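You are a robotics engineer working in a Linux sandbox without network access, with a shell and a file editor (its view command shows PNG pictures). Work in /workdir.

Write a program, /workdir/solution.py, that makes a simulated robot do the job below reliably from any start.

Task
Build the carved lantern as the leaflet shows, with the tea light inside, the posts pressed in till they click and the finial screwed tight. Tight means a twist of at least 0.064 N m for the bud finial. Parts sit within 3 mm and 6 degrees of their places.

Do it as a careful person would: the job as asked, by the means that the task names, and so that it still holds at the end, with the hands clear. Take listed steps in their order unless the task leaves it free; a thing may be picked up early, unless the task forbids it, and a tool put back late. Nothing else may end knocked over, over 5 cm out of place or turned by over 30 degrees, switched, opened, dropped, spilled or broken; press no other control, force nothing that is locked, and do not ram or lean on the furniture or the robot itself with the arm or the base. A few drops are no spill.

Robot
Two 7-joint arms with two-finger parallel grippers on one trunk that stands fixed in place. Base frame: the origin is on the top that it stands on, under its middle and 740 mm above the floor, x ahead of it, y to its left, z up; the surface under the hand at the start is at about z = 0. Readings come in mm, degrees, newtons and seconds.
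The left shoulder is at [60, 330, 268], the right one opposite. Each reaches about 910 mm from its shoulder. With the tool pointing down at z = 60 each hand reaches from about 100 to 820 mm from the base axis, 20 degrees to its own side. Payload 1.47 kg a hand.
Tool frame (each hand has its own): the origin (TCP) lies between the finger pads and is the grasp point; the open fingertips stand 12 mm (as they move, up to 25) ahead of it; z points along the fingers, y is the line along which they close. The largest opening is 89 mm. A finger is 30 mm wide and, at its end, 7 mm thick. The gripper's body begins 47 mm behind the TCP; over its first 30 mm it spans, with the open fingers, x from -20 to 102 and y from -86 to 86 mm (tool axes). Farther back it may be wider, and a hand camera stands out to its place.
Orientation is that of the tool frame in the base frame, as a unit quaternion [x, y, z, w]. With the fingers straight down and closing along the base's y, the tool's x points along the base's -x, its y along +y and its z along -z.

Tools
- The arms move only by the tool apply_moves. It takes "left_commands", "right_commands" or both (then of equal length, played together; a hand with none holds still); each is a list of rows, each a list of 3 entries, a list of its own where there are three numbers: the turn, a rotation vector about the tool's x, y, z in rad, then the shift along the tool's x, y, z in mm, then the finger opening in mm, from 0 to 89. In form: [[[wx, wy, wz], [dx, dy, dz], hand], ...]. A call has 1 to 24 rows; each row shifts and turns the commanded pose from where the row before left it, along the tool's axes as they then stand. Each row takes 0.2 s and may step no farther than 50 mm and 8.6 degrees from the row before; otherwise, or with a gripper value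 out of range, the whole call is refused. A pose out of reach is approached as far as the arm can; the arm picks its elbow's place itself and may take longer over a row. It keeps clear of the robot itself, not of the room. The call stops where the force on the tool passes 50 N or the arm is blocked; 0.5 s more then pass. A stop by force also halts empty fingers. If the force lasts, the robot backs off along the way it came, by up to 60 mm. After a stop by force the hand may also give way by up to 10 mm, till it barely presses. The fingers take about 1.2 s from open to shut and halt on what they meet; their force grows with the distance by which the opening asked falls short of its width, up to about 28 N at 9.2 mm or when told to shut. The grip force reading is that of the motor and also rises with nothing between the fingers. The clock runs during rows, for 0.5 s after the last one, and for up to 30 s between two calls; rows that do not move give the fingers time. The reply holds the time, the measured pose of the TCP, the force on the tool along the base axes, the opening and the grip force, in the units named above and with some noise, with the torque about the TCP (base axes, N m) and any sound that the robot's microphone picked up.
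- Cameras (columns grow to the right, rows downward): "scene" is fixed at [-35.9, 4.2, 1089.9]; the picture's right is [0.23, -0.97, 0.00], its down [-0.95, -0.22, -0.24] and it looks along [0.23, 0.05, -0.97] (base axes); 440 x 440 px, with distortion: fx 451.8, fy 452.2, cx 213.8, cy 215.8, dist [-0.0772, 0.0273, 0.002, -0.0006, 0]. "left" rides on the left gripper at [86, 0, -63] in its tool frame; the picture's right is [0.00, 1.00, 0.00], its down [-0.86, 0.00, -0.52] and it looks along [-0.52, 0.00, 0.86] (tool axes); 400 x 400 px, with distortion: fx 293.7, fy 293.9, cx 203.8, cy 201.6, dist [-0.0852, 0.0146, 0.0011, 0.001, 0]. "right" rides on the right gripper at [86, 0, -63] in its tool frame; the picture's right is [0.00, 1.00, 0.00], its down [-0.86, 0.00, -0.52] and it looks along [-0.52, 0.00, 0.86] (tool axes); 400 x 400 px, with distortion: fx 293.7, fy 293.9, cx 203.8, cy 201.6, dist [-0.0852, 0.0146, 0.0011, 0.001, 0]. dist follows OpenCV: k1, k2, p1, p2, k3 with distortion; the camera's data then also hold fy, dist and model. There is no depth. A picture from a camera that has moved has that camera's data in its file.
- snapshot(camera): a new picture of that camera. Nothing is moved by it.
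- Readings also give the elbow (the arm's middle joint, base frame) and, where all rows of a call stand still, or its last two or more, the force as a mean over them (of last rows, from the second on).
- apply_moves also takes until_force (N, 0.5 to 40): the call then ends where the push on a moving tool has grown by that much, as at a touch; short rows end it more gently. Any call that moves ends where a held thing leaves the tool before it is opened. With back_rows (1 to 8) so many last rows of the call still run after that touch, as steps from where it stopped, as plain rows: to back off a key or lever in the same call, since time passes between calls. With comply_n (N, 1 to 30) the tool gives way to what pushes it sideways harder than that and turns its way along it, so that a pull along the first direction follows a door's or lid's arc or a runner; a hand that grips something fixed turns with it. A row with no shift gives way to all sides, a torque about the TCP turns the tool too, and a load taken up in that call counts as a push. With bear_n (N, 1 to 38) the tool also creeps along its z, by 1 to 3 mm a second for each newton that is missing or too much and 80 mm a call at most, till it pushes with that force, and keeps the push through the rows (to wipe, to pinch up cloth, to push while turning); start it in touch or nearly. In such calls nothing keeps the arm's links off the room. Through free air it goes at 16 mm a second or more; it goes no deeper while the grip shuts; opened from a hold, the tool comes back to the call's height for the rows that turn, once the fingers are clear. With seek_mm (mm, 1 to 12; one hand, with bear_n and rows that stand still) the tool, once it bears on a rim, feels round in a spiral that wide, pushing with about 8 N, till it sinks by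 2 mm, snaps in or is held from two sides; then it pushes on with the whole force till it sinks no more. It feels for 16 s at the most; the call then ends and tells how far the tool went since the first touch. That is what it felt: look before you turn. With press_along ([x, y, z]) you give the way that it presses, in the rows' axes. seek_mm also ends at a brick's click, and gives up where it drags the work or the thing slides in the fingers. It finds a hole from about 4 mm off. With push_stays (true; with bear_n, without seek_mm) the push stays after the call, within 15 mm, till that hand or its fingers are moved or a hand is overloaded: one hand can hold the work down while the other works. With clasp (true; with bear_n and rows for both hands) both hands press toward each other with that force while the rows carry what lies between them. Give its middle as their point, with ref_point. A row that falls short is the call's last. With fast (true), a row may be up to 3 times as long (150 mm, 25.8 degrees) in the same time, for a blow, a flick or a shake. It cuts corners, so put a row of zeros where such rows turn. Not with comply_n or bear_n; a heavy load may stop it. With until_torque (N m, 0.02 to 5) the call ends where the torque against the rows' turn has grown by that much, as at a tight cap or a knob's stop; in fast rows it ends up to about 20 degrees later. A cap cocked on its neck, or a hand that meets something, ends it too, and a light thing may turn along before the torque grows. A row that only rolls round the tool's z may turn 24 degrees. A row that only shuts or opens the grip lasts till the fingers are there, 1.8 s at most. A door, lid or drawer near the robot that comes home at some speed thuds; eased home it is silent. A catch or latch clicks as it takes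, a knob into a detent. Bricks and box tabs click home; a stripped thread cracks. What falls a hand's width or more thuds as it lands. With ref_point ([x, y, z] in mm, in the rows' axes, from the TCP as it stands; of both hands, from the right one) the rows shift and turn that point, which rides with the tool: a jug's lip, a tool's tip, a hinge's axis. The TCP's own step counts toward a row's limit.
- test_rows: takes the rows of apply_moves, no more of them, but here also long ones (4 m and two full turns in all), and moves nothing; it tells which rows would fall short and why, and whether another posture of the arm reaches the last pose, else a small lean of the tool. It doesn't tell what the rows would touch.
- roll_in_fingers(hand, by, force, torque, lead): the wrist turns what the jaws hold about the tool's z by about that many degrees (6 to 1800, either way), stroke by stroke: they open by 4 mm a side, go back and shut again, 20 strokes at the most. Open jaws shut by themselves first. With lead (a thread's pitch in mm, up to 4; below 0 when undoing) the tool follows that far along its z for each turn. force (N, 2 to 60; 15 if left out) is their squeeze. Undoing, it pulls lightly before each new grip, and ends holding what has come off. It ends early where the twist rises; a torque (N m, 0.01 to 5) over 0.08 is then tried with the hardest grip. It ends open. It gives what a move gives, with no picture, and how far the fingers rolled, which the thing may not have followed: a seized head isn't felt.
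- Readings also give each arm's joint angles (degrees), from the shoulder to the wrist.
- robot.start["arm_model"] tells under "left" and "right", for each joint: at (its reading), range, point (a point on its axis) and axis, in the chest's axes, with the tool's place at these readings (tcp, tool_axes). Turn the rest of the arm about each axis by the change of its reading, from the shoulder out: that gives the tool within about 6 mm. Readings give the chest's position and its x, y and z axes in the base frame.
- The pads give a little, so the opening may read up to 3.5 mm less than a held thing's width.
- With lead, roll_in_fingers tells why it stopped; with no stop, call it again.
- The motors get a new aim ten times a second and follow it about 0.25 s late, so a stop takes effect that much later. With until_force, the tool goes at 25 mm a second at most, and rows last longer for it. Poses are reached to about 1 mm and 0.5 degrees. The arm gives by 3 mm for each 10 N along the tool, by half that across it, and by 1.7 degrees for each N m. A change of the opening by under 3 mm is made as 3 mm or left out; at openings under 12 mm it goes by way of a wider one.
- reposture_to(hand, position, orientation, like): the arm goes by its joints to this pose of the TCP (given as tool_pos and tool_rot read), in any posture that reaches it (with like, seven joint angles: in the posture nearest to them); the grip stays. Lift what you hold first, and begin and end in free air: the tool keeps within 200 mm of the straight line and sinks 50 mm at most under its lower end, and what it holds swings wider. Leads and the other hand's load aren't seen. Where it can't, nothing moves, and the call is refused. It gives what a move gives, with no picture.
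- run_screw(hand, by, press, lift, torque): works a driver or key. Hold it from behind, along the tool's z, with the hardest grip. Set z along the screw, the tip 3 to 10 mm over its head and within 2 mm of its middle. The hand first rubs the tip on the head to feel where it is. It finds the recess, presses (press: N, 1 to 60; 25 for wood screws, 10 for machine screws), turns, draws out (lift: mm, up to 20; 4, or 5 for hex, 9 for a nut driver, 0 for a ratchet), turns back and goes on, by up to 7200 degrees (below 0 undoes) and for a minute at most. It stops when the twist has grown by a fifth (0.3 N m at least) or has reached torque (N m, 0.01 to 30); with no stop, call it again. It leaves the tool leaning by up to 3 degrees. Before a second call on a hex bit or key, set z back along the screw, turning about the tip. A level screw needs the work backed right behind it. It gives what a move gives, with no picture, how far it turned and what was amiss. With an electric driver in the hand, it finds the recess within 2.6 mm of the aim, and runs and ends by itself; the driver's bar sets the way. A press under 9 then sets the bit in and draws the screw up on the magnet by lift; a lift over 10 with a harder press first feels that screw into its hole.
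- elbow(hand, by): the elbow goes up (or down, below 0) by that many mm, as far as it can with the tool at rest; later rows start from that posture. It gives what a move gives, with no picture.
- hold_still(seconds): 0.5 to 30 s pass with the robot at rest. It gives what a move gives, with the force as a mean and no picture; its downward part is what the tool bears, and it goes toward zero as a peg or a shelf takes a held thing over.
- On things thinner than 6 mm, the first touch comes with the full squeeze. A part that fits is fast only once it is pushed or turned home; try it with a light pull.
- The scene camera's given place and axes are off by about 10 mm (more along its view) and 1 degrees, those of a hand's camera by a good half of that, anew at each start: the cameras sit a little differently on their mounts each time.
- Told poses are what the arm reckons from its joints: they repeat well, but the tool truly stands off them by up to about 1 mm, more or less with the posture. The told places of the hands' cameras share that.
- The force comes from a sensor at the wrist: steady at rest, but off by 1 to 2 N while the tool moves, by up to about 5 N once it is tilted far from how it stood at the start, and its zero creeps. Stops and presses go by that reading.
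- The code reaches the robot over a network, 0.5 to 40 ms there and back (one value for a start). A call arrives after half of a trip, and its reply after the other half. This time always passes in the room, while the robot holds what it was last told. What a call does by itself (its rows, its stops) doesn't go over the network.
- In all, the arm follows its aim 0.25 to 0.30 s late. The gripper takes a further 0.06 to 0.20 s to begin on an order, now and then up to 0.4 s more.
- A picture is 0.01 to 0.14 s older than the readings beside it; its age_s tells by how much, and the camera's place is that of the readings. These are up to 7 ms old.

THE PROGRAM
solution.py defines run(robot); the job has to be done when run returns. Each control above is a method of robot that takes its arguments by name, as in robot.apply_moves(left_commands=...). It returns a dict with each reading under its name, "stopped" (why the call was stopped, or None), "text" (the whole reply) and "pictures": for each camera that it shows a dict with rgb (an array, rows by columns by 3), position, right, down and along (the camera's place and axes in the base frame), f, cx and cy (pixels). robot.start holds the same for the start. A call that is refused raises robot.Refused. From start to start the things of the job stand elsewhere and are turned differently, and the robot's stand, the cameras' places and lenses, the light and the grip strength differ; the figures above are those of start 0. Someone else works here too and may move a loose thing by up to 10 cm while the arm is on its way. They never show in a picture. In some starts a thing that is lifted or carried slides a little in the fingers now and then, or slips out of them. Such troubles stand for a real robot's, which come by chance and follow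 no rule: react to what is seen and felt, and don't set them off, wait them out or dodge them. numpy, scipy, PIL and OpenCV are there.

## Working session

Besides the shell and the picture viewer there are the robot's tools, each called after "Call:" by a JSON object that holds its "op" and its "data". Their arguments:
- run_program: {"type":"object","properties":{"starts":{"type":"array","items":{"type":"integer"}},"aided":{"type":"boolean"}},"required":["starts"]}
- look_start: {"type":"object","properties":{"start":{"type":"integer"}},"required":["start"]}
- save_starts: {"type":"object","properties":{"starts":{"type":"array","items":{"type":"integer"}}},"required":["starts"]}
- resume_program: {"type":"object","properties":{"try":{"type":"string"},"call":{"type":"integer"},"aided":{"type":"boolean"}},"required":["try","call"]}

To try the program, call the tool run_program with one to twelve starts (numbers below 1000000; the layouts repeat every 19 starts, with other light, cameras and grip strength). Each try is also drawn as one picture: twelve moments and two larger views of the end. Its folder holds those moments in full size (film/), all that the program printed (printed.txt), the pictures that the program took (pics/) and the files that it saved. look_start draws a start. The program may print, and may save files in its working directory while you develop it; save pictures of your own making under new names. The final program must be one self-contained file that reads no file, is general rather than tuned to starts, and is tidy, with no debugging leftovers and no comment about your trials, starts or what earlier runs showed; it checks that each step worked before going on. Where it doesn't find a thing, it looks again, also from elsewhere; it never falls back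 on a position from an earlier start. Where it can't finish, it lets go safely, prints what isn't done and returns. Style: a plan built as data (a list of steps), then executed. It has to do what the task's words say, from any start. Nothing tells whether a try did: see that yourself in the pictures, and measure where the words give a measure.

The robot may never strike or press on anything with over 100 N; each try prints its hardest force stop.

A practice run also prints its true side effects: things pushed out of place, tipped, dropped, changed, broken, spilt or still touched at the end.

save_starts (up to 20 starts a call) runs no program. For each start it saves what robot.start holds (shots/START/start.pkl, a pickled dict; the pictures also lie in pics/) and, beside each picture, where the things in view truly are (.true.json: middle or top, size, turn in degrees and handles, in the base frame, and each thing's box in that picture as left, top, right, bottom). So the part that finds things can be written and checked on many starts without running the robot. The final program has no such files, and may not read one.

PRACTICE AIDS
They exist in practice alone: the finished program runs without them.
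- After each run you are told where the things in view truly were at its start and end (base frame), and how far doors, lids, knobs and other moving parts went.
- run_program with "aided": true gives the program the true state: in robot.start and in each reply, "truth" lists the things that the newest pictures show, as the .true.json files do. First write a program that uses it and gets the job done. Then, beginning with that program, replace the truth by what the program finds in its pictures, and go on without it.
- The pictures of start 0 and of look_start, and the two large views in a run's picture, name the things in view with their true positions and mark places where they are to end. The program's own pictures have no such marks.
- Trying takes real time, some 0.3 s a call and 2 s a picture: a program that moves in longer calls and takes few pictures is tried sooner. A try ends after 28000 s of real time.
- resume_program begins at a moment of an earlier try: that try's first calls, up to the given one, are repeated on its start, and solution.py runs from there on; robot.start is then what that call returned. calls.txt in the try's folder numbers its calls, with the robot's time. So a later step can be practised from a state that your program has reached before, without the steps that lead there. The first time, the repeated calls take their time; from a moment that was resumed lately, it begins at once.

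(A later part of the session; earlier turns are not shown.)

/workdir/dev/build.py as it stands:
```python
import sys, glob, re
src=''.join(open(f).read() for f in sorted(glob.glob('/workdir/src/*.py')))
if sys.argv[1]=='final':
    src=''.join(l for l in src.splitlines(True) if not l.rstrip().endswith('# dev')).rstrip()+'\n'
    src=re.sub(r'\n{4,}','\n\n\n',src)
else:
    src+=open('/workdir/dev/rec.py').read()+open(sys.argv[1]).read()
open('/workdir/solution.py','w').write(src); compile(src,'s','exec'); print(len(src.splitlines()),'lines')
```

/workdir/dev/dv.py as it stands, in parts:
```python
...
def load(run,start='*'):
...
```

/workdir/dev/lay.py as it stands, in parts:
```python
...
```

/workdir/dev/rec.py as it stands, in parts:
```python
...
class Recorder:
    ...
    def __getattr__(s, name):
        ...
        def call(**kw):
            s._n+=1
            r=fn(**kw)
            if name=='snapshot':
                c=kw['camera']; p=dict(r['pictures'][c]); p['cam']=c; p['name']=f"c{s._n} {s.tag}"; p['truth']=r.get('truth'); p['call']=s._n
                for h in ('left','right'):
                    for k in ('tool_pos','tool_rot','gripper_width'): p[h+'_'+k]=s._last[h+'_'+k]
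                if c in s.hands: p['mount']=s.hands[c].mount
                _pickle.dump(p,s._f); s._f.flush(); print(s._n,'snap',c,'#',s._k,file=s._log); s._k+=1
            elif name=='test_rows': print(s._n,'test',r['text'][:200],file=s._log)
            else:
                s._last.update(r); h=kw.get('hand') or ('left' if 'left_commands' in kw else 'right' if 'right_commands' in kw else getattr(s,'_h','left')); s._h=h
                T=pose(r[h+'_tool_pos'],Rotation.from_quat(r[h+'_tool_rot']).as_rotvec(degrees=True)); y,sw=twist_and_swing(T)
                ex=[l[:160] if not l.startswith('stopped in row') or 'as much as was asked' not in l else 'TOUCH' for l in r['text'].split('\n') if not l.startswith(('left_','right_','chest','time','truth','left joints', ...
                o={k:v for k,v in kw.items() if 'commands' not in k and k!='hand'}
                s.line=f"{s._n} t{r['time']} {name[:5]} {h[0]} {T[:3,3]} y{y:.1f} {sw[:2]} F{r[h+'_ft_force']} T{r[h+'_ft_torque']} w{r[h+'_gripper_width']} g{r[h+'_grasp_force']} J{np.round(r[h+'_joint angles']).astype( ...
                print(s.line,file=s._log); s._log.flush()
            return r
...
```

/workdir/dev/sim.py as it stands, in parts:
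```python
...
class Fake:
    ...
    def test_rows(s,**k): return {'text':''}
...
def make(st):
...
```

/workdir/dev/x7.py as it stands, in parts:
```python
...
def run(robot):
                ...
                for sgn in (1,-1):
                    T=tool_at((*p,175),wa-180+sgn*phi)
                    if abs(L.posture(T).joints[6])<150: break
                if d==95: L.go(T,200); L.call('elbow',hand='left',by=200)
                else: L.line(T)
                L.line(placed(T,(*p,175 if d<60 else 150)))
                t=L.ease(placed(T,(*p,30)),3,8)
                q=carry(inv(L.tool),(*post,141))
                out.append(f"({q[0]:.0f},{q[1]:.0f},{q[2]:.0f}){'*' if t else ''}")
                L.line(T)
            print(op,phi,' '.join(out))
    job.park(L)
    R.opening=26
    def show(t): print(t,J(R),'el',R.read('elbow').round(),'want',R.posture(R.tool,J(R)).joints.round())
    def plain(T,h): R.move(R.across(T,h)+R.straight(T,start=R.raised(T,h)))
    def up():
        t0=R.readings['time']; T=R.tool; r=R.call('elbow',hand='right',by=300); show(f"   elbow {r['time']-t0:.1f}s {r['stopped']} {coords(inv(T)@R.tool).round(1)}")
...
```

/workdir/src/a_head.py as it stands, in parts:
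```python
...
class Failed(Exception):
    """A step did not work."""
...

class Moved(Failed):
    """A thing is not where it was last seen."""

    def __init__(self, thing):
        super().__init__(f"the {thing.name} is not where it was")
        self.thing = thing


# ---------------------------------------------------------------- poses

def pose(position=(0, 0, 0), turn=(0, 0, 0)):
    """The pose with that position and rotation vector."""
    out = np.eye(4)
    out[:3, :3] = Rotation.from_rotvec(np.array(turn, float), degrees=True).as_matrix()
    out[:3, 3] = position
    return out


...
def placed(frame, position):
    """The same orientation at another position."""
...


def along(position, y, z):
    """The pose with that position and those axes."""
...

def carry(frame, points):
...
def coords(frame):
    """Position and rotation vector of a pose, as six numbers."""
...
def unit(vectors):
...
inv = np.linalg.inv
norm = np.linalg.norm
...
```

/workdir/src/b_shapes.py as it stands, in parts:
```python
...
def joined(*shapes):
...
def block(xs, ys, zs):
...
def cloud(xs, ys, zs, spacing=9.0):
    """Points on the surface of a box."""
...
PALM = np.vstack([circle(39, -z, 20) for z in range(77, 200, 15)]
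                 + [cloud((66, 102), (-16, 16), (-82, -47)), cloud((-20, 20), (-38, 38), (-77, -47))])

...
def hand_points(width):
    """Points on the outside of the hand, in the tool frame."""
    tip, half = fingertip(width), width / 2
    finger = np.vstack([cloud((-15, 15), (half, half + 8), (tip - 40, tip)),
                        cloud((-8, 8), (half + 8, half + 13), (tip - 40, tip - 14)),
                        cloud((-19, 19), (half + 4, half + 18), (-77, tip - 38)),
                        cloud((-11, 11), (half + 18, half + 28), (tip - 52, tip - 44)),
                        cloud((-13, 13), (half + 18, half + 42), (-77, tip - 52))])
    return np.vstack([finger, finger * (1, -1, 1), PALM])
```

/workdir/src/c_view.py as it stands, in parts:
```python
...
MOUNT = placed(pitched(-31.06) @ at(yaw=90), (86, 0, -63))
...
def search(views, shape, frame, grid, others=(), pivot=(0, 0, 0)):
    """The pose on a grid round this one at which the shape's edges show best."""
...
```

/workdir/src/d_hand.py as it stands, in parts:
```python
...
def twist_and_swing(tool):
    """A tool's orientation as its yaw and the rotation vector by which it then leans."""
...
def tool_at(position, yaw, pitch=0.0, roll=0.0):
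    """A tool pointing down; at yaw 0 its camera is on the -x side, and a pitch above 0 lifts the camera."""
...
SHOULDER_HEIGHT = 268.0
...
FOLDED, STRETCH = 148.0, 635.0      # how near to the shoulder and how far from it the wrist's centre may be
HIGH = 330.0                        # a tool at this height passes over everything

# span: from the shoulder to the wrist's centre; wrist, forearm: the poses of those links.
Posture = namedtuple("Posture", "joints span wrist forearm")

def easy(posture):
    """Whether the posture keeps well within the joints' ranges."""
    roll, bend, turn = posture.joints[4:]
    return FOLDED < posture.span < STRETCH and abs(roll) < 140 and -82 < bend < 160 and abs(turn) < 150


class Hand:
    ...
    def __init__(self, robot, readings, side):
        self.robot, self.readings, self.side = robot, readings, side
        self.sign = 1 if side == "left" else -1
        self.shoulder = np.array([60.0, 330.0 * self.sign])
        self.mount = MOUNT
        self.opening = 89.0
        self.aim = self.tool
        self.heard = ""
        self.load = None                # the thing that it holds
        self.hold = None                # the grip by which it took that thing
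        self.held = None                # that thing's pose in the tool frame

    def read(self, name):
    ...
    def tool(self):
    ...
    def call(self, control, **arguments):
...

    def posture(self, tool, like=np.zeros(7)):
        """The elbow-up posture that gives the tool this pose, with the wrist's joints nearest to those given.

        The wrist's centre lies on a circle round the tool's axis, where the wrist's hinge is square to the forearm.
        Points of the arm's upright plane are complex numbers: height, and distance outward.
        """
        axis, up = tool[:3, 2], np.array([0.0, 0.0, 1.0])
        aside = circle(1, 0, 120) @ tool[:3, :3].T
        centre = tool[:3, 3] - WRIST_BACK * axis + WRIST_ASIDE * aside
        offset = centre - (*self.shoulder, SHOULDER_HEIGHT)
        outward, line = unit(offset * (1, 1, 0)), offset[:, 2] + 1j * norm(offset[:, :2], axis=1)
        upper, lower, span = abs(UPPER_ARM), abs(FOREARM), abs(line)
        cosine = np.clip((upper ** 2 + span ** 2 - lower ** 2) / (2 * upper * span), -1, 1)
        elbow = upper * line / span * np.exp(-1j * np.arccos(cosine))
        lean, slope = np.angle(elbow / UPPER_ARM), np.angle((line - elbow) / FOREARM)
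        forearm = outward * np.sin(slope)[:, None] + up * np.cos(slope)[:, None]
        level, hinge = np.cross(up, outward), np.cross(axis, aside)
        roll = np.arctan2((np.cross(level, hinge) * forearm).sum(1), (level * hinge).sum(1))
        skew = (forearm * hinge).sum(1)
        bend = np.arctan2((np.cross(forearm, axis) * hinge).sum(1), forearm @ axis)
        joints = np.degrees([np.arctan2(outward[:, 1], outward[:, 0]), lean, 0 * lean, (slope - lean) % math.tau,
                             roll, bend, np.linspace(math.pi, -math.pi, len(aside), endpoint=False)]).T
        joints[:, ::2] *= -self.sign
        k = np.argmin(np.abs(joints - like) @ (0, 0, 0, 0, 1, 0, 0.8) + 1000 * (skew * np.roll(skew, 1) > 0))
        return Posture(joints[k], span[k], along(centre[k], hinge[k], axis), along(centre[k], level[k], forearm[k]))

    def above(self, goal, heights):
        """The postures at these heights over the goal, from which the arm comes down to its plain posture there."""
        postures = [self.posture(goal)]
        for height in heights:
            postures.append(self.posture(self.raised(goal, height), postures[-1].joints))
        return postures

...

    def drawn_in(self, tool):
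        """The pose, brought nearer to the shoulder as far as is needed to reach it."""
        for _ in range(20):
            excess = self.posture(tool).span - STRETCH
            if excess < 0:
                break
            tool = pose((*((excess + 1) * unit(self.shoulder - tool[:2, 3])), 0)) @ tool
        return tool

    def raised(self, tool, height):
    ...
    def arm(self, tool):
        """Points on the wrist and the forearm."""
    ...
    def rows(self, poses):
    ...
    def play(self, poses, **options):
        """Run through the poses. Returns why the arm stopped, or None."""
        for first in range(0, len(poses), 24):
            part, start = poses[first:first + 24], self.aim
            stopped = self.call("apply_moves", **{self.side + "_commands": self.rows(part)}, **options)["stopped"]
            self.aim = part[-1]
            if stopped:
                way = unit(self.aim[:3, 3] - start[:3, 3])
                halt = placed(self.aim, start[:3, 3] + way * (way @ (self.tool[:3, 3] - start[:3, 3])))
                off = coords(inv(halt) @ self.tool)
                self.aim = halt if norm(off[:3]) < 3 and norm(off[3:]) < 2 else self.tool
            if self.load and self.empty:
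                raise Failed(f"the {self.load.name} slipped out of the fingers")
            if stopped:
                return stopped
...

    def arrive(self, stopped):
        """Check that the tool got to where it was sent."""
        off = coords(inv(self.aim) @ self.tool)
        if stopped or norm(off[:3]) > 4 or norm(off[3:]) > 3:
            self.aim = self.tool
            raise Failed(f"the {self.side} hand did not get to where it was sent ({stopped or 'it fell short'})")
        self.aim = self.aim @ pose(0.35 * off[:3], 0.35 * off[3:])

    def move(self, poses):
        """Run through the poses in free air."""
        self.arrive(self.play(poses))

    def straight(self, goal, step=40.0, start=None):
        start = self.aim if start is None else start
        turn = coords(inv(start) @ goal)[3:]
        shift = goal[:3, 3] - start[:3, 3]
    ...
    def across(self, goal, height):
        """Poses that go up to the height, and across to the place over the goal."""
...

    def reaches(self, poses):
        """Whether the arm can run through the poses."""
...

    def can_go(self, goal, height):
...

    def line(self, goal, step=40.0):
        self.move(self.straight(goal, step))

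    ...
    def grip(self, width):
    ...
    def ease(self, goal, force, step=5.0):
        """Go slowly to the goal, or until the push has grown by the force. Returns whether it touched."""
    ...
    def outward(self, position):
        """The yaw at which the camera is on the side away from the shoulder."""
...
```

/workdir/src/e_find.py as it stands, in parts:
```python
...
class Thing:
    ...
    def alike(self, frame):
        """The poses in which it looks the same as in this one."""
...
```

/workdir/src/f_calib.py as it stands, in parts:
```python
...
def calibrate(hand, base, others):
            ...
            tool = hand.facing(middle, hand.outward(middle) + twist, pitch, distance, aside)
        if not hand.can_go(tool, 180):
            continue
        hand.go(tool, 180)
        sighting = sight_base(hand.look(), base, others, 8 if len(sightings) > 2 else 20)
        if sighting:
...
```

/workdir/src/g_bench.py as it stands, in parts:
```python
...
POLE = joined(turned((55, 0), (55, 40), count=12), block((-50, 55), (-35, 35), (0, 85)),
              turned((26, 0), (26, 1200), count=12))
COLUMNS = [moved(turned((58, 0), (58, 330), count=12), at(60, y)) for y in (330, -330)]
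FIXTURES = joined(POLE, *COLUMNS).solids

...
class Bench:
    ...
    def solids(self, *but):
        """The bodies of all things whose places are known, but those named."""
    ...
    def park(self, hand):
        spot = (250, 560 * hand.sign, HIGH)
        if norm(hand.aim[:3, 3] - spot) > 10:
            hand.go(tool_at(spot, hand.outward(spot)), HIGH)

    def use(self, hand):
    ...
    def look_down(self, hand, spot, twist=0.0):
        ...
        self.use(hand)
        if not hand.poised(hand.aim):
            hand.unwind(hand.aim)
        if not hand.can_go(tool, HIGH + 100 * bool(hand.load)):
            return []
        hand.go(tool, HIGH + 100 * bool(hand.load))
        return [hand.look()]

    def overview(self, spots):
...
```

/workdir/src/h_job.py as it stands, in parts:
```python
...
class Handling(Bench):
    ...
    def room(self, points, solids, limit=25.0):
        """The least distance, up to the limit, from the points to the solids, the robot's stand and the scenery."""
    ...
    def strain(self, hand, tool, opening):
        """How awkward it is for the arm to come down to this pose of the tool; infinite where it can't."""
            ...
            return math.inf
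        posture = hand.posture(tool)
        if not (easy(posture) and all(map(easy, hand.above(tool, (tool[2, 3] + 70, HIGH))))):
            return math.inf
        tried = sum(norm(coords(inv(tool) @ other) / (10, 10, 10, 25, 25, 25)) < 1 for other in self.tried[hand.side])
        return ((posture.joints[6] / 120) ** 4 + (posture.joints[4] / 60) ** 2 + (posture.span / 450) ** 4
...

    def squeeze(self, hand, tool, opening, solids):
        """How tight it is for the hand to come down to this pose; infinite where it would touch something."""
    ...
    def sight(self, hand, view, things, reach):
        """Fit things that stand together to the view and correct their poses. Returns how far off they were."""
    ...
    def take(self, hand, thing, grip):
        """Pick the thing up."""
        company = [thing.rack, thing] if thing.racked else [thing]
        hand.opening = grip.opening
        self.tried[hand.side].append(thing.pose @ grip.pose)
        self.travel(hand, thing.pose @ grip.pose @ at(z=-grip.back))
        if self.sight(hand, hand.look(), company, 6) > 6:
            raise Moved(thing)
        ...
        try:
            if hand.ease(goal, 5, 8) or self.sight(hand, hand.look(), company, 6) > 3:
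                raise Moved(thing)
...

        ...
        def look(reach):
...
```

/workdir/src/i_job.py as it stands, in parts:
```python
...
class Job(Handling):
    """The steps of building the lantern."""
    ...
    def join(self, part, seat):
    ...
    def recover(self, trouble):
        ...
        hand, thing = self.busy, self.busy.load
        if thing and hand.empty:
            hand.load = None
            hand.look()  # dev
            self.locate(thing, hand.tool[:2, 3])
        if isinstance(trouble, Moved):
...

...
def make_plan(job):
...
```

View /workdir/out/a.png

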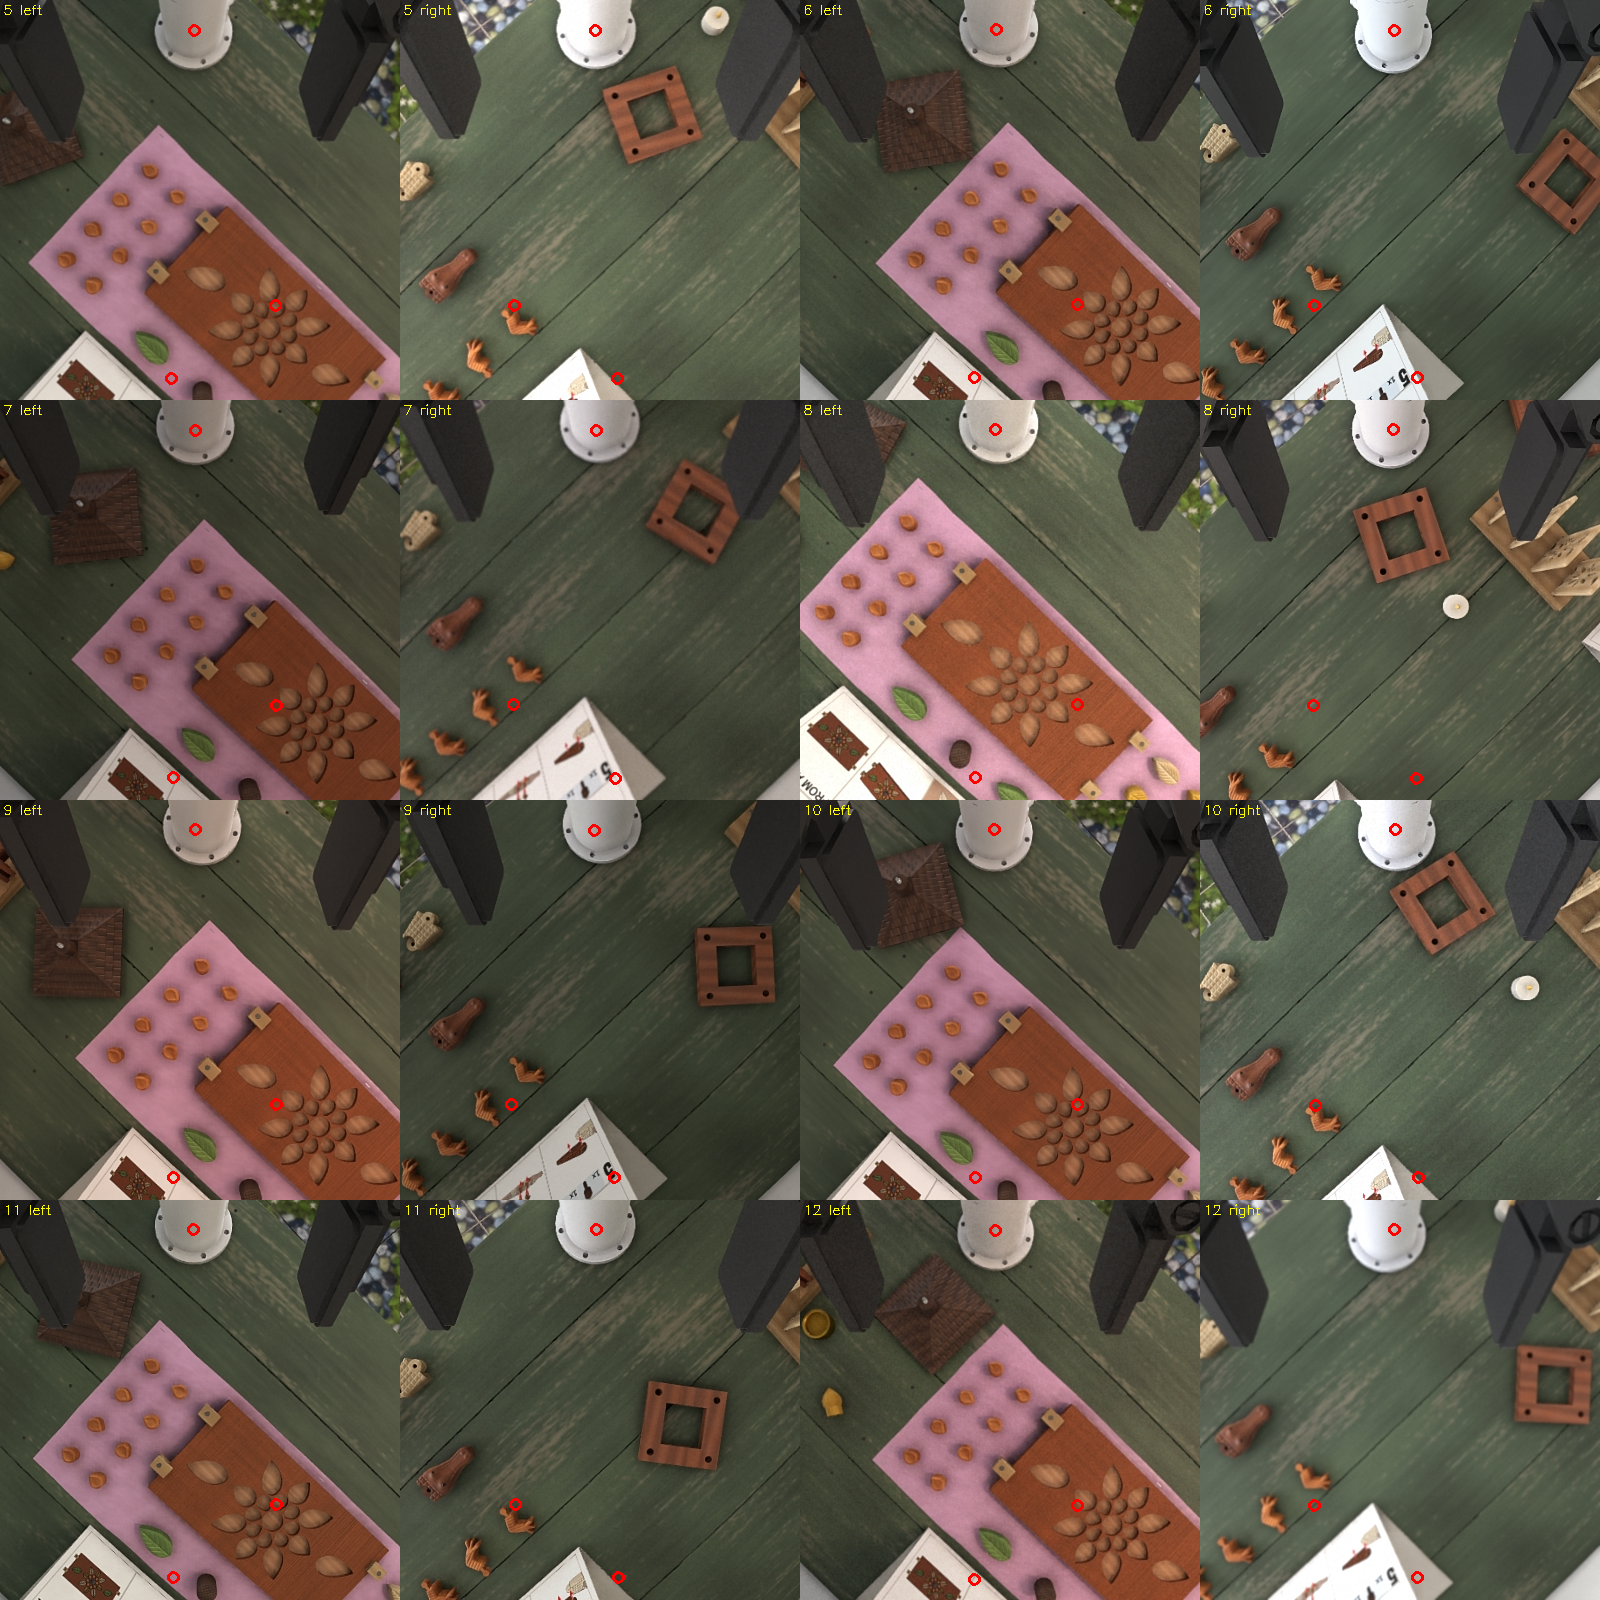

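```bash
cd /workdir; python3 - <<'E'
def sub(p,*pairs):
    s=open(p).read()
    for a,b in zip(pairs[::2],pairs[1::2]):
        assert s.count(a)==1,(p,a,s.count(a)); s=s.replace(a,b)
    open(p,'w').write(s)
def between(p,a,b,new):
    s=open(p).read(); i=s.index(a); j=s.index(b,i); open(p,'w').write(s[:i]+new+s[j:])
open('dev/ed.py','w').write('''def sub(p,*pairs):
    p='/workdir/src/'+p+'.py'; s=open(p).read()
    for a,b in zip(pairs[::2],pairs[1::2]):
        assert s.count(a)==1,(p,a,s.count(a)); s=s.replace(a,b)
    open(p,'w').write(s)
def between(p,a,b,new):
    p='/workdir/src/'+p+'.py'; s=open(p).read(); i=s.index(a); j=s.index(b,i) if b else len(s); open(p,'w').write(s[:i]+new+s[j:])
''')
sub('src/a_head.py','''class Moved(Failed):''','''class Short(Failed):
    """An arm fell short of where it was sent."""


class Moved(Failed):''')
sub('src/b_shapes.py',"cloud((-20, 20), (-38, 38), (-77, -47))])","cloud((-20, 20), (-38, 38), (-77, -47)),\n                    cloud((-56, -38), (-16, 16), (-140, -80))])",
 "cloud((-13, 13), (half + 18, half + 42), (-77, tip - 52))])","cloud((-13, 13), (half + 18, 60 + 0.6 * half), (-77, tip - 52))])")
p='src/d_hand.py'
sub(p,'''# span: from the shoulder to the wrist's centre; wrist, forearm: the poses of those links.
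Posture = namedtuple("Posture", "joints span wrist forearm")''','''# span: from the shoulder to the wrist's centre; elbow: its height; wrist, forearm: the poses of those links.
Posture = namedtuple("Posture", "joints span elbow wrist forearm")''',
"abs(roll) < 140 and -82 < bend < 160 and abs(turn) < 150","abs(roll) < 100 and 12 < bend < 160 and abs(turn) < 152",
'''    def posture(self, tool, like=np.zeros(7)):
        """The elbow-up posture that gives the tool this pose, with the wrist's joints nearest to those given.
''','''    def posture(self, tool):
        """The plain posture that gives the tool this pose: elbow up, and the wrist bent forward.
''',
"k = np.argmin(np.abs(joints - like) @ (0, 0, 0, 0, 1, 0, 0.8) + 1000 * (skew * np.roll(skew, 1) > 0))\n        return Posture(joints[k], span[k], along(centre[k], hinge[k], axis), along(centre[k], level[k], forearm[k]))",
"k = np.argmin(np.abs(roll) + 10 * (bend < 0) + 100 * (skew * np.roll(skew, 1) > 0))\n        return Posture(joints[k], span[k], SHOULDER_HEIGHT + elbow[k].real,\n                       along(centre[k], hinge[k], axis), along(centre[k], level[k], forearm[k]))",
"        self.mount = MOUNT\n","        self.home = tool_at((250, 740 * self.sign, HIGH), self.outward((250, 740 * self.sign, HIGH)))\n        self.mount = MOUNT\n",
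'''            if self.load and self.empty:
                raise Failed(f"the {self.load.name} slipped out of the fingers")
''','''            if self.load and (self.empty or "left the tool" in (stopped or "")):
                raise Slipped(self.load)
''',
)
sub('src/a_head.py','''        self.thing = thing

''','''        self.thing = thing


class Slipped(Failed):
    """A thing has left the fingers."""

    def __init__(self, thing):
        super().__init__(f"the {thing.name} slipped out of the fingers")

''')
between(p,"    def above(self, goal, heights):","    def drawn_in",'''    def can_hold(self, goal):
        """Whether the arm comes down easily to this pose of the tool, well clear of the other arm's shoulder."""
        apart = norm(carry(goal, PALM)[:, :2] - self.shoulder * (1, -1), axis=1).min()
        return apart > 150 and easy(self.posture(goal)) and all(
            easy(self.posture(self.raised(goal, height))) for height in (goal[2, 3] + 70, HIGH))

    def poised(self):
        """Whether the arm stands in about its plain posture."""
        plain = self.posture(self.aim)
        off = np.abs(self.read("joint angles") - plain.joints)
        return off[2] < 75 and off[4] < 45 and off[6] < 45 and self.read("elbow")[2] > plain.elbow - 60

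''')
between(p,"    def arrive(self, stopped):","    def move(self",'''    def arrive(self, stopped):
        """Check that the tool got to where it was sent, giving it a moment more if it lags."""
        for last in (False, True):
            off = coords(inv(self.aim) @ self.tool)
            if not stopped and norm(off[:3]) < 4 and norm(off[3:]) < 3:
                self.aim = self.aim @ pose(0.35 * off[:3], 0.35 * off[3:])
                return
            if not (stopped or last):
                self.call("hold_still", seconds=0.5)
        self.aim = self.tool
        if stopped:
            raise Failed(f"the {self.side} hand was stopped ({stopped})")
        raise Short(f"the {self.side} hand does not get to where it is needed")

''')
between(p,"    def reaches(self, poses):","    def line(self",'''    def sweep(self, goal, height):
        """Go up to the height and across to the place over the goal, keeping the elbow up. Returns whether it got there."""
        poses = self.across(goal, height)
        with contextlib.suppress(Short):
            for first in range(0, len(poses), 8):
                self.move(poses[first:first + 8])
                for _ in range(3):
                    if self.read("elbow")[2] < self.posture(self.aim).elbow - 25:
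                        self.call("elbow", hand=self.side, by=300)
            return True
        return False

    def unwind(self, goal):
        """Go by the joints, high above the table, to the plain posture over the goal. Returns whether it got there."""
        height = HIGH + (0 if self.load is None else norm(self.held[:3, 3]))
        over = self.raised(goal, height)
        with contextlib.suppress(Short, self.robot.Refused):
            self.line(self.raised(self.aim, height))
            reply = self.call("reposture_to", hand=self.side, position=over[:3, 3].tolist(),
                              orientation=Rotation.from_matrix(over[:3, :3]).as_quat().tolist(),
                              like=self.posture(over).joints.tolist())
            self.aim = over
            self.arrive(reply["stopped"])
            return True
        print("unwind refused")  # dev
        return False

    def go(self, goal, height):
        """Go up to the height, across and down to the goal, unwinding the arm on the way if it needs that."""
        if not (self.sweep(goal, height) and self.poised() or self.unwind(goal)):
            self.sweep(self.home, max(height, HIGH))
            self.unwind(self.home)
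            self.sweep(goal, max(height, HIGH))
        over = self.raised(goal, height)
        self.move(self.straight(over) + self.straight(goal, start=over))

    def visit(self, goal, height):
        """Go to the goal if the arm can. Returns whether it is there."""
        with contextlib.suppress(Short):
            if self.can_hold(goal):
                self.go(goal, height)
                return True
        return False

''')
sub('src/f_calib.py','''        if not hand.can_go(tool, 180):
            continue
        hand.go(tool, 180)
''','''        if not hand.visit(tool, 180):
            continue
''')
p='src/g_bench.py'
sub(p,'''        spot = (250, 560 * hand.sign, HIGH)
        if norm(hand.aim[:3, 3] - spot) > 10:
            hand.go(tool_at(spot, hand.outward(spot)), HIGH)
''','''        if norm(hand.aim[:3, 3] - hand.home[:3, 3]) > 10:
            hand.go(hand.home, HIGH)
''','''        if not hand.poised(hand.aim):
            hand.unwind(hand.aim)
        if not hand.can_go(tool, HIGH + 100 * bool(hand.load)):
            return []
        hand.go(tool, HIGH + 100 * bool(hand.load))
        return [hand.look()]
''','''        return [hand.look()] if hand.visit(tool, HIGH + 100 * bool(hand.load)) else []
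''',"FIXTURES = joined(POLE, *COLUMNS).solids","UNSEEN = [block((-500, 1000), (660 * side, 1500 * side), (0, 270)) for side in (1, -1)]\nFIXTURES = joined(POLE, *COLUMNS, *UNSEEN).solids")
p='src/h_job.py'
sub(p,'''        posture = hand.posture(tool)
        if not (easy(posture) and all(map(easy, hand.above(tool, (tool[2, 3] + 70, HIGH))))):
            return math.inf
''','''        if not hand.can_hold(tool):
            return math.inf
        posture = hand.posture(tool)
''',"        company = [thing.rack, thing] if thing.racked else [thing]\n","","self.sight(hand, hand.look(), company, 6) > 6","self.sight(hand, hand.look(), [thing], reach) > 6",
"self.sight(hand, hand.look(), company, 6) > 3","self.sight(hand, hand.look(), [thing], reach) > 3","        hand.opening = grip.opening\n        self.tried","        hand.opening, reach = grip.opening, 1.5 if thing.racked else 6\n        self.tried")
sub('src/i_job.py','''        if thing and hand.empty:
            hand.load = None
            hand.look()  # dev
''','''        if isinstance(trouble, Slipped):
            hand.load = None
            hand.look()  # dev
''')
E
sed -i 's/def park(s,h): .*/def park(s,h): h.aim=h.home/' dev/sim.py; cd dev; (python3 sim.py 0 1 2 3 4 5 6 7 8 9 > ../out/s1.txt &  python3 sim.py 10 11 12 13 14 15 16 17 18 > ../out/s2.txt; wait); cat ../out/s1.txt ../out/s2.txt | sed -E 's/(pos|pan)[LR][0-9]+>[LR][0-9]+ //g'
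```

```text
0 14s cupL29>L5(162) ligL21>L6(166) finL5>L46 finL44*>L18(624)* posL27*>L10* FAIL:the post panL48*>L5* fraR51>R20 rooL57*>L39* finR99>R11
1 6s cupL22>L5 ligR27>R6 fraL68(591)>L20 rooL80>L40 FAIL:e finial
2 25s cupL14>L5 ligL19*>L7* finL26>L21 finL21*>L33* fraR52>R20 FAIL:the roof FAIL:e finial
3 15s cupL21>L5 ligL16>L6 finL15>L28 finR29*>R60* fraR58>R20 rooL79>L40 finR93>R11
4 18s cupL25>L5 ligL16>L6 finL6*>L64* finL44*>L37* fraR36>R20 FAIL:the roof FAIL:e finial
5 13s cupL19>L5 ligL25>L6 finR14>R43 finR44*>R95* fraR33*>R18* rooL72>L40 finR47>R11
6 16s cupR25>R5 ligR15>R6 finL11(167)>L25 finL21*>L33* fraR70>R20 rooR59(630)>R40 finL21>L11
7 16s cupL23>L5 ligL19>L6 finR17(618)>R67 finR74*>R90* fraR81>R20 rooR82(608)>R40 finR77>R11
8 7s cupL18>L5 ligR44>R6 finR7*>R26* panL42(587)>L16 fraR76*>R18* rooR91>R40 finR77>R11
9 34s cupR22>R5 ligL13>L6 fraR37>R20 rooL74>L40 FAIL:e finial
10 7s cupL17>L5 ligR44>R6 finR9*>R99* FAIL:op frame rooL65*>L48* finR47>R11
11 15s cupL39>L5 ligL5*>L7* finL21>L42 finL44*>L27* fraR93>R20 rooR83(589)>R40 finL42>L11
12 16s cupL6>L5 ligL6>L6 finL26>L31 finR21*>R30* fraR33>R20 rooL64(168)*>L39* finR99>R11
13 15s cupL15>L5 ligL29>L6 finL13>L27 finR29*>R13* fraR44>R20 rooL65*>L39* finR97>R11
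14 13s cupL16*>L4* ligL27>L6 finL20>L65 finL44*>L27* fraR99>R20 rooR65>R40 finL42>L11
15 5s cupL20>L5 ligR30>R6 finL31*>L9(593)* fraR70>R20 rooL59*>L39* finR54>R11
16 26s cupL37(590)>L5 ligR23>R6(160) posR51*>R10* panR8>R16(158) panR48*>R5* fraR37*>R18* rooR78>R40 finR47>R35 finR30*>R40* finR53>R11
17 44s cupR13>R5 ligL18*>L7* finL45>L42 finL21*>L63* fraR99>R20 rooL73*>L39* finL19>L11
18 6s cupR24>R5 ligR19>R6 finL25*>L18* fraR77>R20 rooL66>L40 finR29>R11
```

```bash
cd /workdir/dev; python3 - <<'E'
from ed import *
sub('d_hand',"return FOLDED < posture.span < STRETCH and abs(roll) < 100 and 12 < bend < 160 and abs(turn) < 152","return FOLDED < posture.span < STRETCH and abs(roll) < min(100, 45 + 2 * bend) and bend < 160 and abs(turn) < 152",
"10 * (bend < 0)","10 * (bend < -0.4)")
E
(python3 sim.py 0 2 4 10 > ../out/s1.txt &  python3 sim.py 1 9 > ../out/s2.txt; wait); cat ../out/s1.txt ../out/s2.txt | sed -E 's/(pos|pan)[LR][0-9]+>[LR][0-9]+ //g'; cat k3.py
```

```text
0 15s cupL29>L5(162) ligL21>L6(166) finL5>L46 finL44*>L37(633)* posL27*>L10* FAIL:the post panL48*>L5* fraR84>R20 rooL57*>L39* finR67>R11
2 26s cupL14>L5 ligL19*>L7* finL26>L21 finL21*>L33* fraR52>R20 FAIL:the roof FAIL:e finial
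4 25s cupL25>L5 ligL16>L6 finL6*>L64* finL44*>L37* fraR36>R20 FAIL:the roof FAIL:e finial
10 7s cupL17>L5 ligR44>R6 finR9*>R99* FAIL:op frame rooL65*>L48* finR47>R11
1 6s cupL22>L5 ligR27>R6 fraL68(591)>L20 rooL80>L40 FAIL:e finial
9 35s cupR22>R5 ligL13>L6 fraR37>R20 rooL74>L40 FAIL:e finial
from sim import *
j=make(int(sys.argv[1])); t=j.finial
for h in j.hands:
  for g in FINIAL_FITTING.spare:
    for f in t.alike(t.pose):
        T=f@g.pose
        if abs(T[2,1])<0.01 and T[2,2]<-0.45:
            p=h.posture(T); so=j.solids(t); pts=carry(T,hand_points(42))
            print(h.side,np.round(twist_and_swing(T)[0]),twist_and_swing(T)[1][:2].round(),p.joints[4:].round(),round(p.span),round(j.strain(h,T,42),1),'hand',round(j.room(pts,so)),'z',pts[:,2].min().round(1),'arm',round(j.room(h.arm(T),so)))
```

```bash
cd /workdir/dev; cat > k9.py <<'E'
from sim import *
import io,contextlib
st=int(sys.argv[1]); j=make(st); name=sys.argv[2]
for step in make_plan(j):
    try:
        with contextlib.redirect_stdout(io.StringIO()): step.action(*step.arguments)
    except Failed as e:
        print(step.text,e); break
t=getattr(j,name); F=globals()[name.upper().rstrip('S')+'_FITTING']
ts=[q for q in t if q.seat is None] if isinstance(t,list) else [t]
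for t in ts:
  print(coords(t.pose).round())
  for h in j.hands:
   for g in F.grips+F.spare:
    for f in t.alike(t.pose):
        T=f@g.pose
        if T[2,2]<-0.45 and (abs(T[2,1])<0.01):
            p=h.posture(T); so=j.solids(t); pts=carry(T,hand_points(round(g.opening)))
            if pts[:,2].min()<0.8 or p.span>680: continue
            print(h.side[0],np.round(twist_and_swing(T)[0]),twist_and_swing(T)[1][:2].round(),p.joints[4:].round(),round(p.span),'up',[(round(q.span),*q.joints[4:].round()) for q in (h.posture(h.raised(T,z)) for z in (T[2,3]+70,HIGH))][1],round(j.strain(h,T,g.opening),1),'hand',round(j.room(pts,so)),'arm',round(j.room(h.arm(T),so)),'sq',round(j.squeeze(h,T,g.opening,so),1))
E
python3 k9.py 2 roof | sed 's/np.float64//g'; python3 k9.py 10 frame | sed 's/np.float64//g' | awk '$0!~/inf hand/ || NR<3' | head -20; python3 k9.py 1 finial | sed 's/np.float64//g'
```

```text
put the roof on the frame there is no way to carry the roof
[225. 281.   0.   0.   0. 164.]
l -151.0 [-0. -0.] [-3. 53. 48.] 109 up (324, (1.0), (98.0), (48.0)) inf hand 25 arm -14 sq inf
l -61.0 [-0. -0.] [ -3.  53. 138.] 109 up (324, (1.0), (98.0), (138.0)) inf hand 25 arm -14 sq inf
l 29.0 [-0. -0.] [  -3.   53. -132.] 109 up (324, (1.0), (98.0), (-132.0)) inf hand 25 arm -14 sq inf
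l 119.0 [-0. -0.] [ -3.  53. -42.] 109 up (324, (1.0), (98.0), (-42.0)) inf hand 25 arm -14 sq inf
l -151.0 [ -0. -15.] [ 8. 54. 30.] 165 up (352, (9.0), (104.0), (36.0)) 2.6 hand 25 arm 19 sq inf
l -61.0 [ -0. -15.] [ 13.  71. 114.] 67 up (297, (15.0), (97.0), (117.0)) inf hand 25 arm -43 sq inf
l 29.0 [ -0. -15.] [ -16.   69. -108.] 69 up (299, (-13.0), (96.0), (-111.0)) inf hand 25 arm -44 sq inf
l 119.0 [ -0. -15.] [-10.  54. -27.] 166 up (353, (-7.0), (104.0), (-30.0)) 2.6 hand 25 arm 19 sq inf
l -151.0 [ 0. 15.] [-16.  69.  72.] 69 up (299, (-13.0), (96.0), (69.0)) inf hand 25 arm -44 sq inf
l -61.0 [ 0. 15.] [-10.  54. 153.] 166 up (353, (-7.0), (104.0), (150.0)) inf hand 25 arm 19 sq inf
l 29.0 [ 0. 15.] [   8.   54. -150.] 165 up (352, (9.0), (104.0), (-144.0)) 5.0 hand 25 arm 19 sq inf
l 119.0 [ 0. 15.] [ 13.  71. -66.] 67 up (297, (15.0), (97.0), (-63.0)) inf hand 25 arm -43 sq inf
r -151.0 [-0. -0.] [ 1. 55. 45.] 559 up (634, (-0.0), (95.0), (45.0)) inf hand 25 arm 25 sq 0.0
r -61.0 [-0. -0.] [  1.  55. -45.] 559 up (634, (-0.0), (95.0), (-45.0)) inf hand 25 arm 25 sq 0.0
r 29.0 [-0. -0.] [   1.   55. -135.] 559 up (634, (-0.0), (95.0), (-135.0)) inf hand 25 arm 25 sq 0.0
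r 119.0 [-0. -0.] [  1.  55. 135.] 559 up (634, (-0.0), (95.0), (135.0)) inf hand 25 arm 25 sq 0.0
r -151.0 [ -0. -15.] [11. 77. 36.] 613 up (635, (10.0), (107.0), (42.0)) inf hand 25 arm 25 sq 0.0
r -61.0 [ -0. -15.] [ -9.  77. -39.] 614 up (635, (-10.0), (108.0), (-42.0)) inf hand 25 arm -10 sq inf
r 29.0 [ -0. -15.] [ -16.   38. -120.] 513 up (587, (-11.0), (74.0), (-129.0)) inf hand 25 arm 15 sq inf
r 119.0 [ -0. -15.] [ 20.  38. 117.] 513 up (585, (12.0), (74.0), (129.0)) inf hand 25 arm 25 sq 0.0
r -151.0 [ 0. 15.] [-16.  38.  60.] 513 up (587, (-11.0), (74.0), (51.0)) inf hand 25 arm 15 sq inf
r -61.0 [ 0. 15.] [ 20.  38. -63.] 513 up (585, (12.0), (74.0), (-51.0)) inf hand 25 arm 25 sq 0.0
r 29.0 [ 0. 15.] [  11.   77. -144.] 613 up (635, (10.0), (107.0), (-138.0)) inf hand 25 arm 25 sq 0.0
r 119.0 [ 0. 15.] [ -9.  77. 141.] 614 up (635, (-10.0), (108.0), (138.0)) inf hand 25 arm -10 sq inf
put the top frame on the posts there is no way to carry the top frame
[ 196. -359.    0.    0.    0.  -11.]
screw the finial on there is no way to carry the finial
[508. 313.  14. 113. -25. 113.]
l 155.0 [  0. -30.] [ -9.  75. -12.] 528 up (612, (-9.0), (119.0), (-18.0)) 5.7 hand -33 arm -33 sq inf
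l 155.0 [ -0. -15.] [ -6.  54. -15.] 459 up (559, (-5.0), (98.0), (-18.0)) 3.0 hand -23 arm -18 sq inf
l 155.0 [-0. -0.] [ -1.  32. -21.] 392 up (499, (-0.0), (80.0), (-21.0)) 0.6 hand -13 arm 12 sq inf
l 155.0 [-0. 15.] [ 25.  11. -45.] 337 up (436, (7.0), (61.0), (-27.0)) 2.4 hand -8 arm 25 sq inf
l 155.0 [-0. 30.] [-68. -21.  30.] 329 up (372, (18.0), (44.0), (-36.0)) inf hand -2 arm 25 sq inf
l -25.0 [-0. 30.] [ -9.  75. 168.] 528 up (612, (-9.0), (119.0), (162.0)) inf hand -33 arm -33 sq inf
l -25.0 [-0. 15.] [ -6.  54. 165.] 459 up (559, (-5.0), (98.0), (162.0)) inf hand -23 arm -18 sq inf
l -25.0 [-0. -0.] [ -1.  32. 159.] 392 up (499, (-0.0), (80.0), (159.0)) inf hand -13 arm 12 sq inf
l -25.0 [ -0. -15.] [ 25.  11. 135.] 337 up (436, (7.0), (61.0), (153.0)) inf hand -8 arm 25 sq inf
l -25.0 [ -0. -30.] [ -68.  -21. -150.] 329 up (372, (18.0), (44.0), (144.0)) inf hand -2 arm 25 sq inf
l 155.0 [-0. -0.] [ -1.  32. -21.] 393 up (499, (-0.0), (80.0), (-21.0)) 0.6 hand -13 arm 12 sq inf
l -25.0 [-0. -0.] [ -1.  32. 159.] 393 up (499, (-0.0), (80.0), (159.0)) inf hand -13 arm 12 sq inf
```

```bash
cd /workdir; cat > dev/x9.py <<'E'
import re as _re
def run(robot):
    robot=Recorder(robot); job=Job(robot); L,R=job.hands
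    for h,o in ((R,L),(L,R)):
        job.park(o); h.opening=55
        for b in (-100,-75,-45,-15):
            q=o.shoulder+230*np.array([math.cos(math.radians(b)),o.sign*math.sin(math.radians(b))])
            for tw in (90,):
                h.go(tool_at((*q,330),b*o.sign+180),330); out=[]
                for d in (200,180,165,150,135,120,105):
                    p=o.shoulder+d*unit(q-o.shoulder); T=tool_at((*p,330),b*o.sign+180); T=h.drawn_in(T); G=placed(T,(*p,60))
                    t=robot.test_rows(**{h.side+'_commands':h.rows(h.straight(T,60)+h.straight(G,30,start=T))})['text']
                    m=_re.search(r'row (\d+): ([^;]*);',t); out.append(f"{d}:"+('ok' if not m else m[1]+m[2][-12:].replace(' ','_')))
                print(h.side,b,round(h.posture(h.aim).joints[6]),*out)
    job.park(R)
    post=np.array([281.,110.]); way=np.array([-0.87,0.5]); wa=math.degrees(math.atan2(-way[1],-way[0]))
    for op in (42,):
        L.opening=op; out=[]
        for d in (90,87,84,81,78,75,72,69):
            p=post+d*way
            for sgn in (1,-1):
                T=tool_at((*p,150),wa-180+sgn*90)
                if abs(L.posture(T).joints[6])<150: break
            if d==90: L.go(T,200)
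            else: L.line(T)
            t=L.ease(placed(T,(*p,50)),3,8)
            q=carry(inv(L.tool),(*post,141)); out.append(f"({q[0]:.0f},{q[1]:.0f},{q[2]:.0f}){'*' if t else ''}")
            L.line(T)
        print(op,' '.join(out))
E
python3 dev/build.py dev/x9.py
```

```text
1733 lines
```

Call:
{"op": "run_program", "data": {"starts": [5]}}

```text
start 5: the program ran to its end; ended at 133 s after 125 calls; force stops 0; side effects: none; picture: runs/024_start5/film.png
truly, at the start (base frame, mm): lantern base middle [228.0, -28.0, 13.0], turned 10.0 degrees; brass candle cup middle [453.0, -9.0, 9.0], turned 43.0 degrees; battery tea light middle [180.0, -179.0, 19.0], turned -76.0 degrees; pierced panel middle [281.0, -190.0, 57.0], turned -90.0 degrees; pierced panel middle [333.0, -190.0, 57.0], turned -90.0 degrees; pierced panel middle [385.0, -190.0, 57.0], turned -90.0 degrees; pierced panel middle [437.0, -190.0, 57.0], turned -90.0 degrees; top frame middle [221.0, -362.0, 7.0], turned -114.0 degrees; lantern roof middle [362.0, 250.0, 39.0], turned 63.0 degrees; grooved post middle [281.0, 110.0, 74.0], turned -90.0 degrees; grooved post middle [333.0, 110.0, 74.0], turned -90.0 degrees; grooved post middle [385.0, 110.0, 74.0], turned -90.0 degrees; grooved post middle [437.0, 110.0, 74.0], turned -90.0 degrees; bud finial middle [361.0, -66.0, 15.0], turned -17.0 degrees; carved lantern leaflet middle [614.0, -19.0, 133.0], turned -89.0 degrees; round petal middle [404.0, 438.0, 10.0], turned -89.0 degrees
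truly, at the end (base frame, mm): lantern base middle [228.0, -28.0, 13.0], turned 10.0 degrees; brass candle cup middle [453.0, -9.0, 9.0], turned 43.0 degrees; battery tea light middle [180.0, -179.0, 19.0], turned -76.0 degrees; pierced panel middle [281.0, -190.0, 57.0], turned -90.0 degrees; pierced panel middle [333.0, -190.0, 57.0], turned -90.0 degrees; pierced panel middle [385.0, -190.0, 57.0], turned -90.0 degrees; pierced panel middle [437.0, -190.0, 57.0], turned -90.0 degrees; top frame middle [221.0, -362.0, 7.0], turned -114.0 degrees; lantern roof middle [362.0, 250.0, 39.0], turned 63.0 degrees; grooved post middle [281.0, 110.0, 74.0], turned -90.0 degrees; grooved post middle [333.0, 110.0, 74.0], turned -90.0 degrees; grooved post middle [385.0, 110.0, 74.0], turned -90.0 degrees; grooved post middle [437.0, 110.0, 74.0], turned -90.0 degrees; bud finial middle [361.0, -66.0, 15.0], turned -17.0 degrees; right leg middle [315.0, -737.0, 10.0], turned -90.0 degrees; crocodile head middle [184.0, -767.0, 12.0], turned -90.0 degrees
right -100 -165 200:ok 180:2he_other_arm 165:2he_other_arm 150:2he_other_arm 135:2he_other_arm 120:2he_other_arm 105:2he_other_arm
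right -75 156 200:ok 180:3he_other_arm 165:3he_other_arm 150:2he_other_arm 135:2he_other_arm 120:2he_other_arm 105:2he_other_arm
right -45 114 200:ok 180:ok 165:ok 150:3he_other_arm 135:3he_other_arm 120:2he_other_arm 105:3he_other_arm
right -15 84 200:ok 180:ok 165:ok 150:ok 135:ok 120:7he_other_arm 105:4he_other_arm
left -100 -162 200:ok 180:2he_other_arm 165:2he_other_arm 150:2he_other_arm 135:2he_other_arm 120:2he_other_arm 105:2he_other_arm
left -75 159 200:ok 180:4he_other_arm 165:3he_other_arm 150:2he_other_arm 135:2he_other_arm 120:2he_other_arm 105:2he_other_arm
left -45 117 200:ok 180:ok 165:ok 150:ok 135:3he_other_arm 120:2he_other_arm 105:3he_other_arm
left -15 87 200:ok 180:ok 165:ok 150:ok 135:ok 120:7he_other_arm 105:4he_other_arm
42 (1,90,-91) (-0,87,-92) (-0,84,-57)* (-1,81,-54)* (-1,78,-52)* (-0,75,-50)* (0,72,-44)* (0,68,-42)*
```

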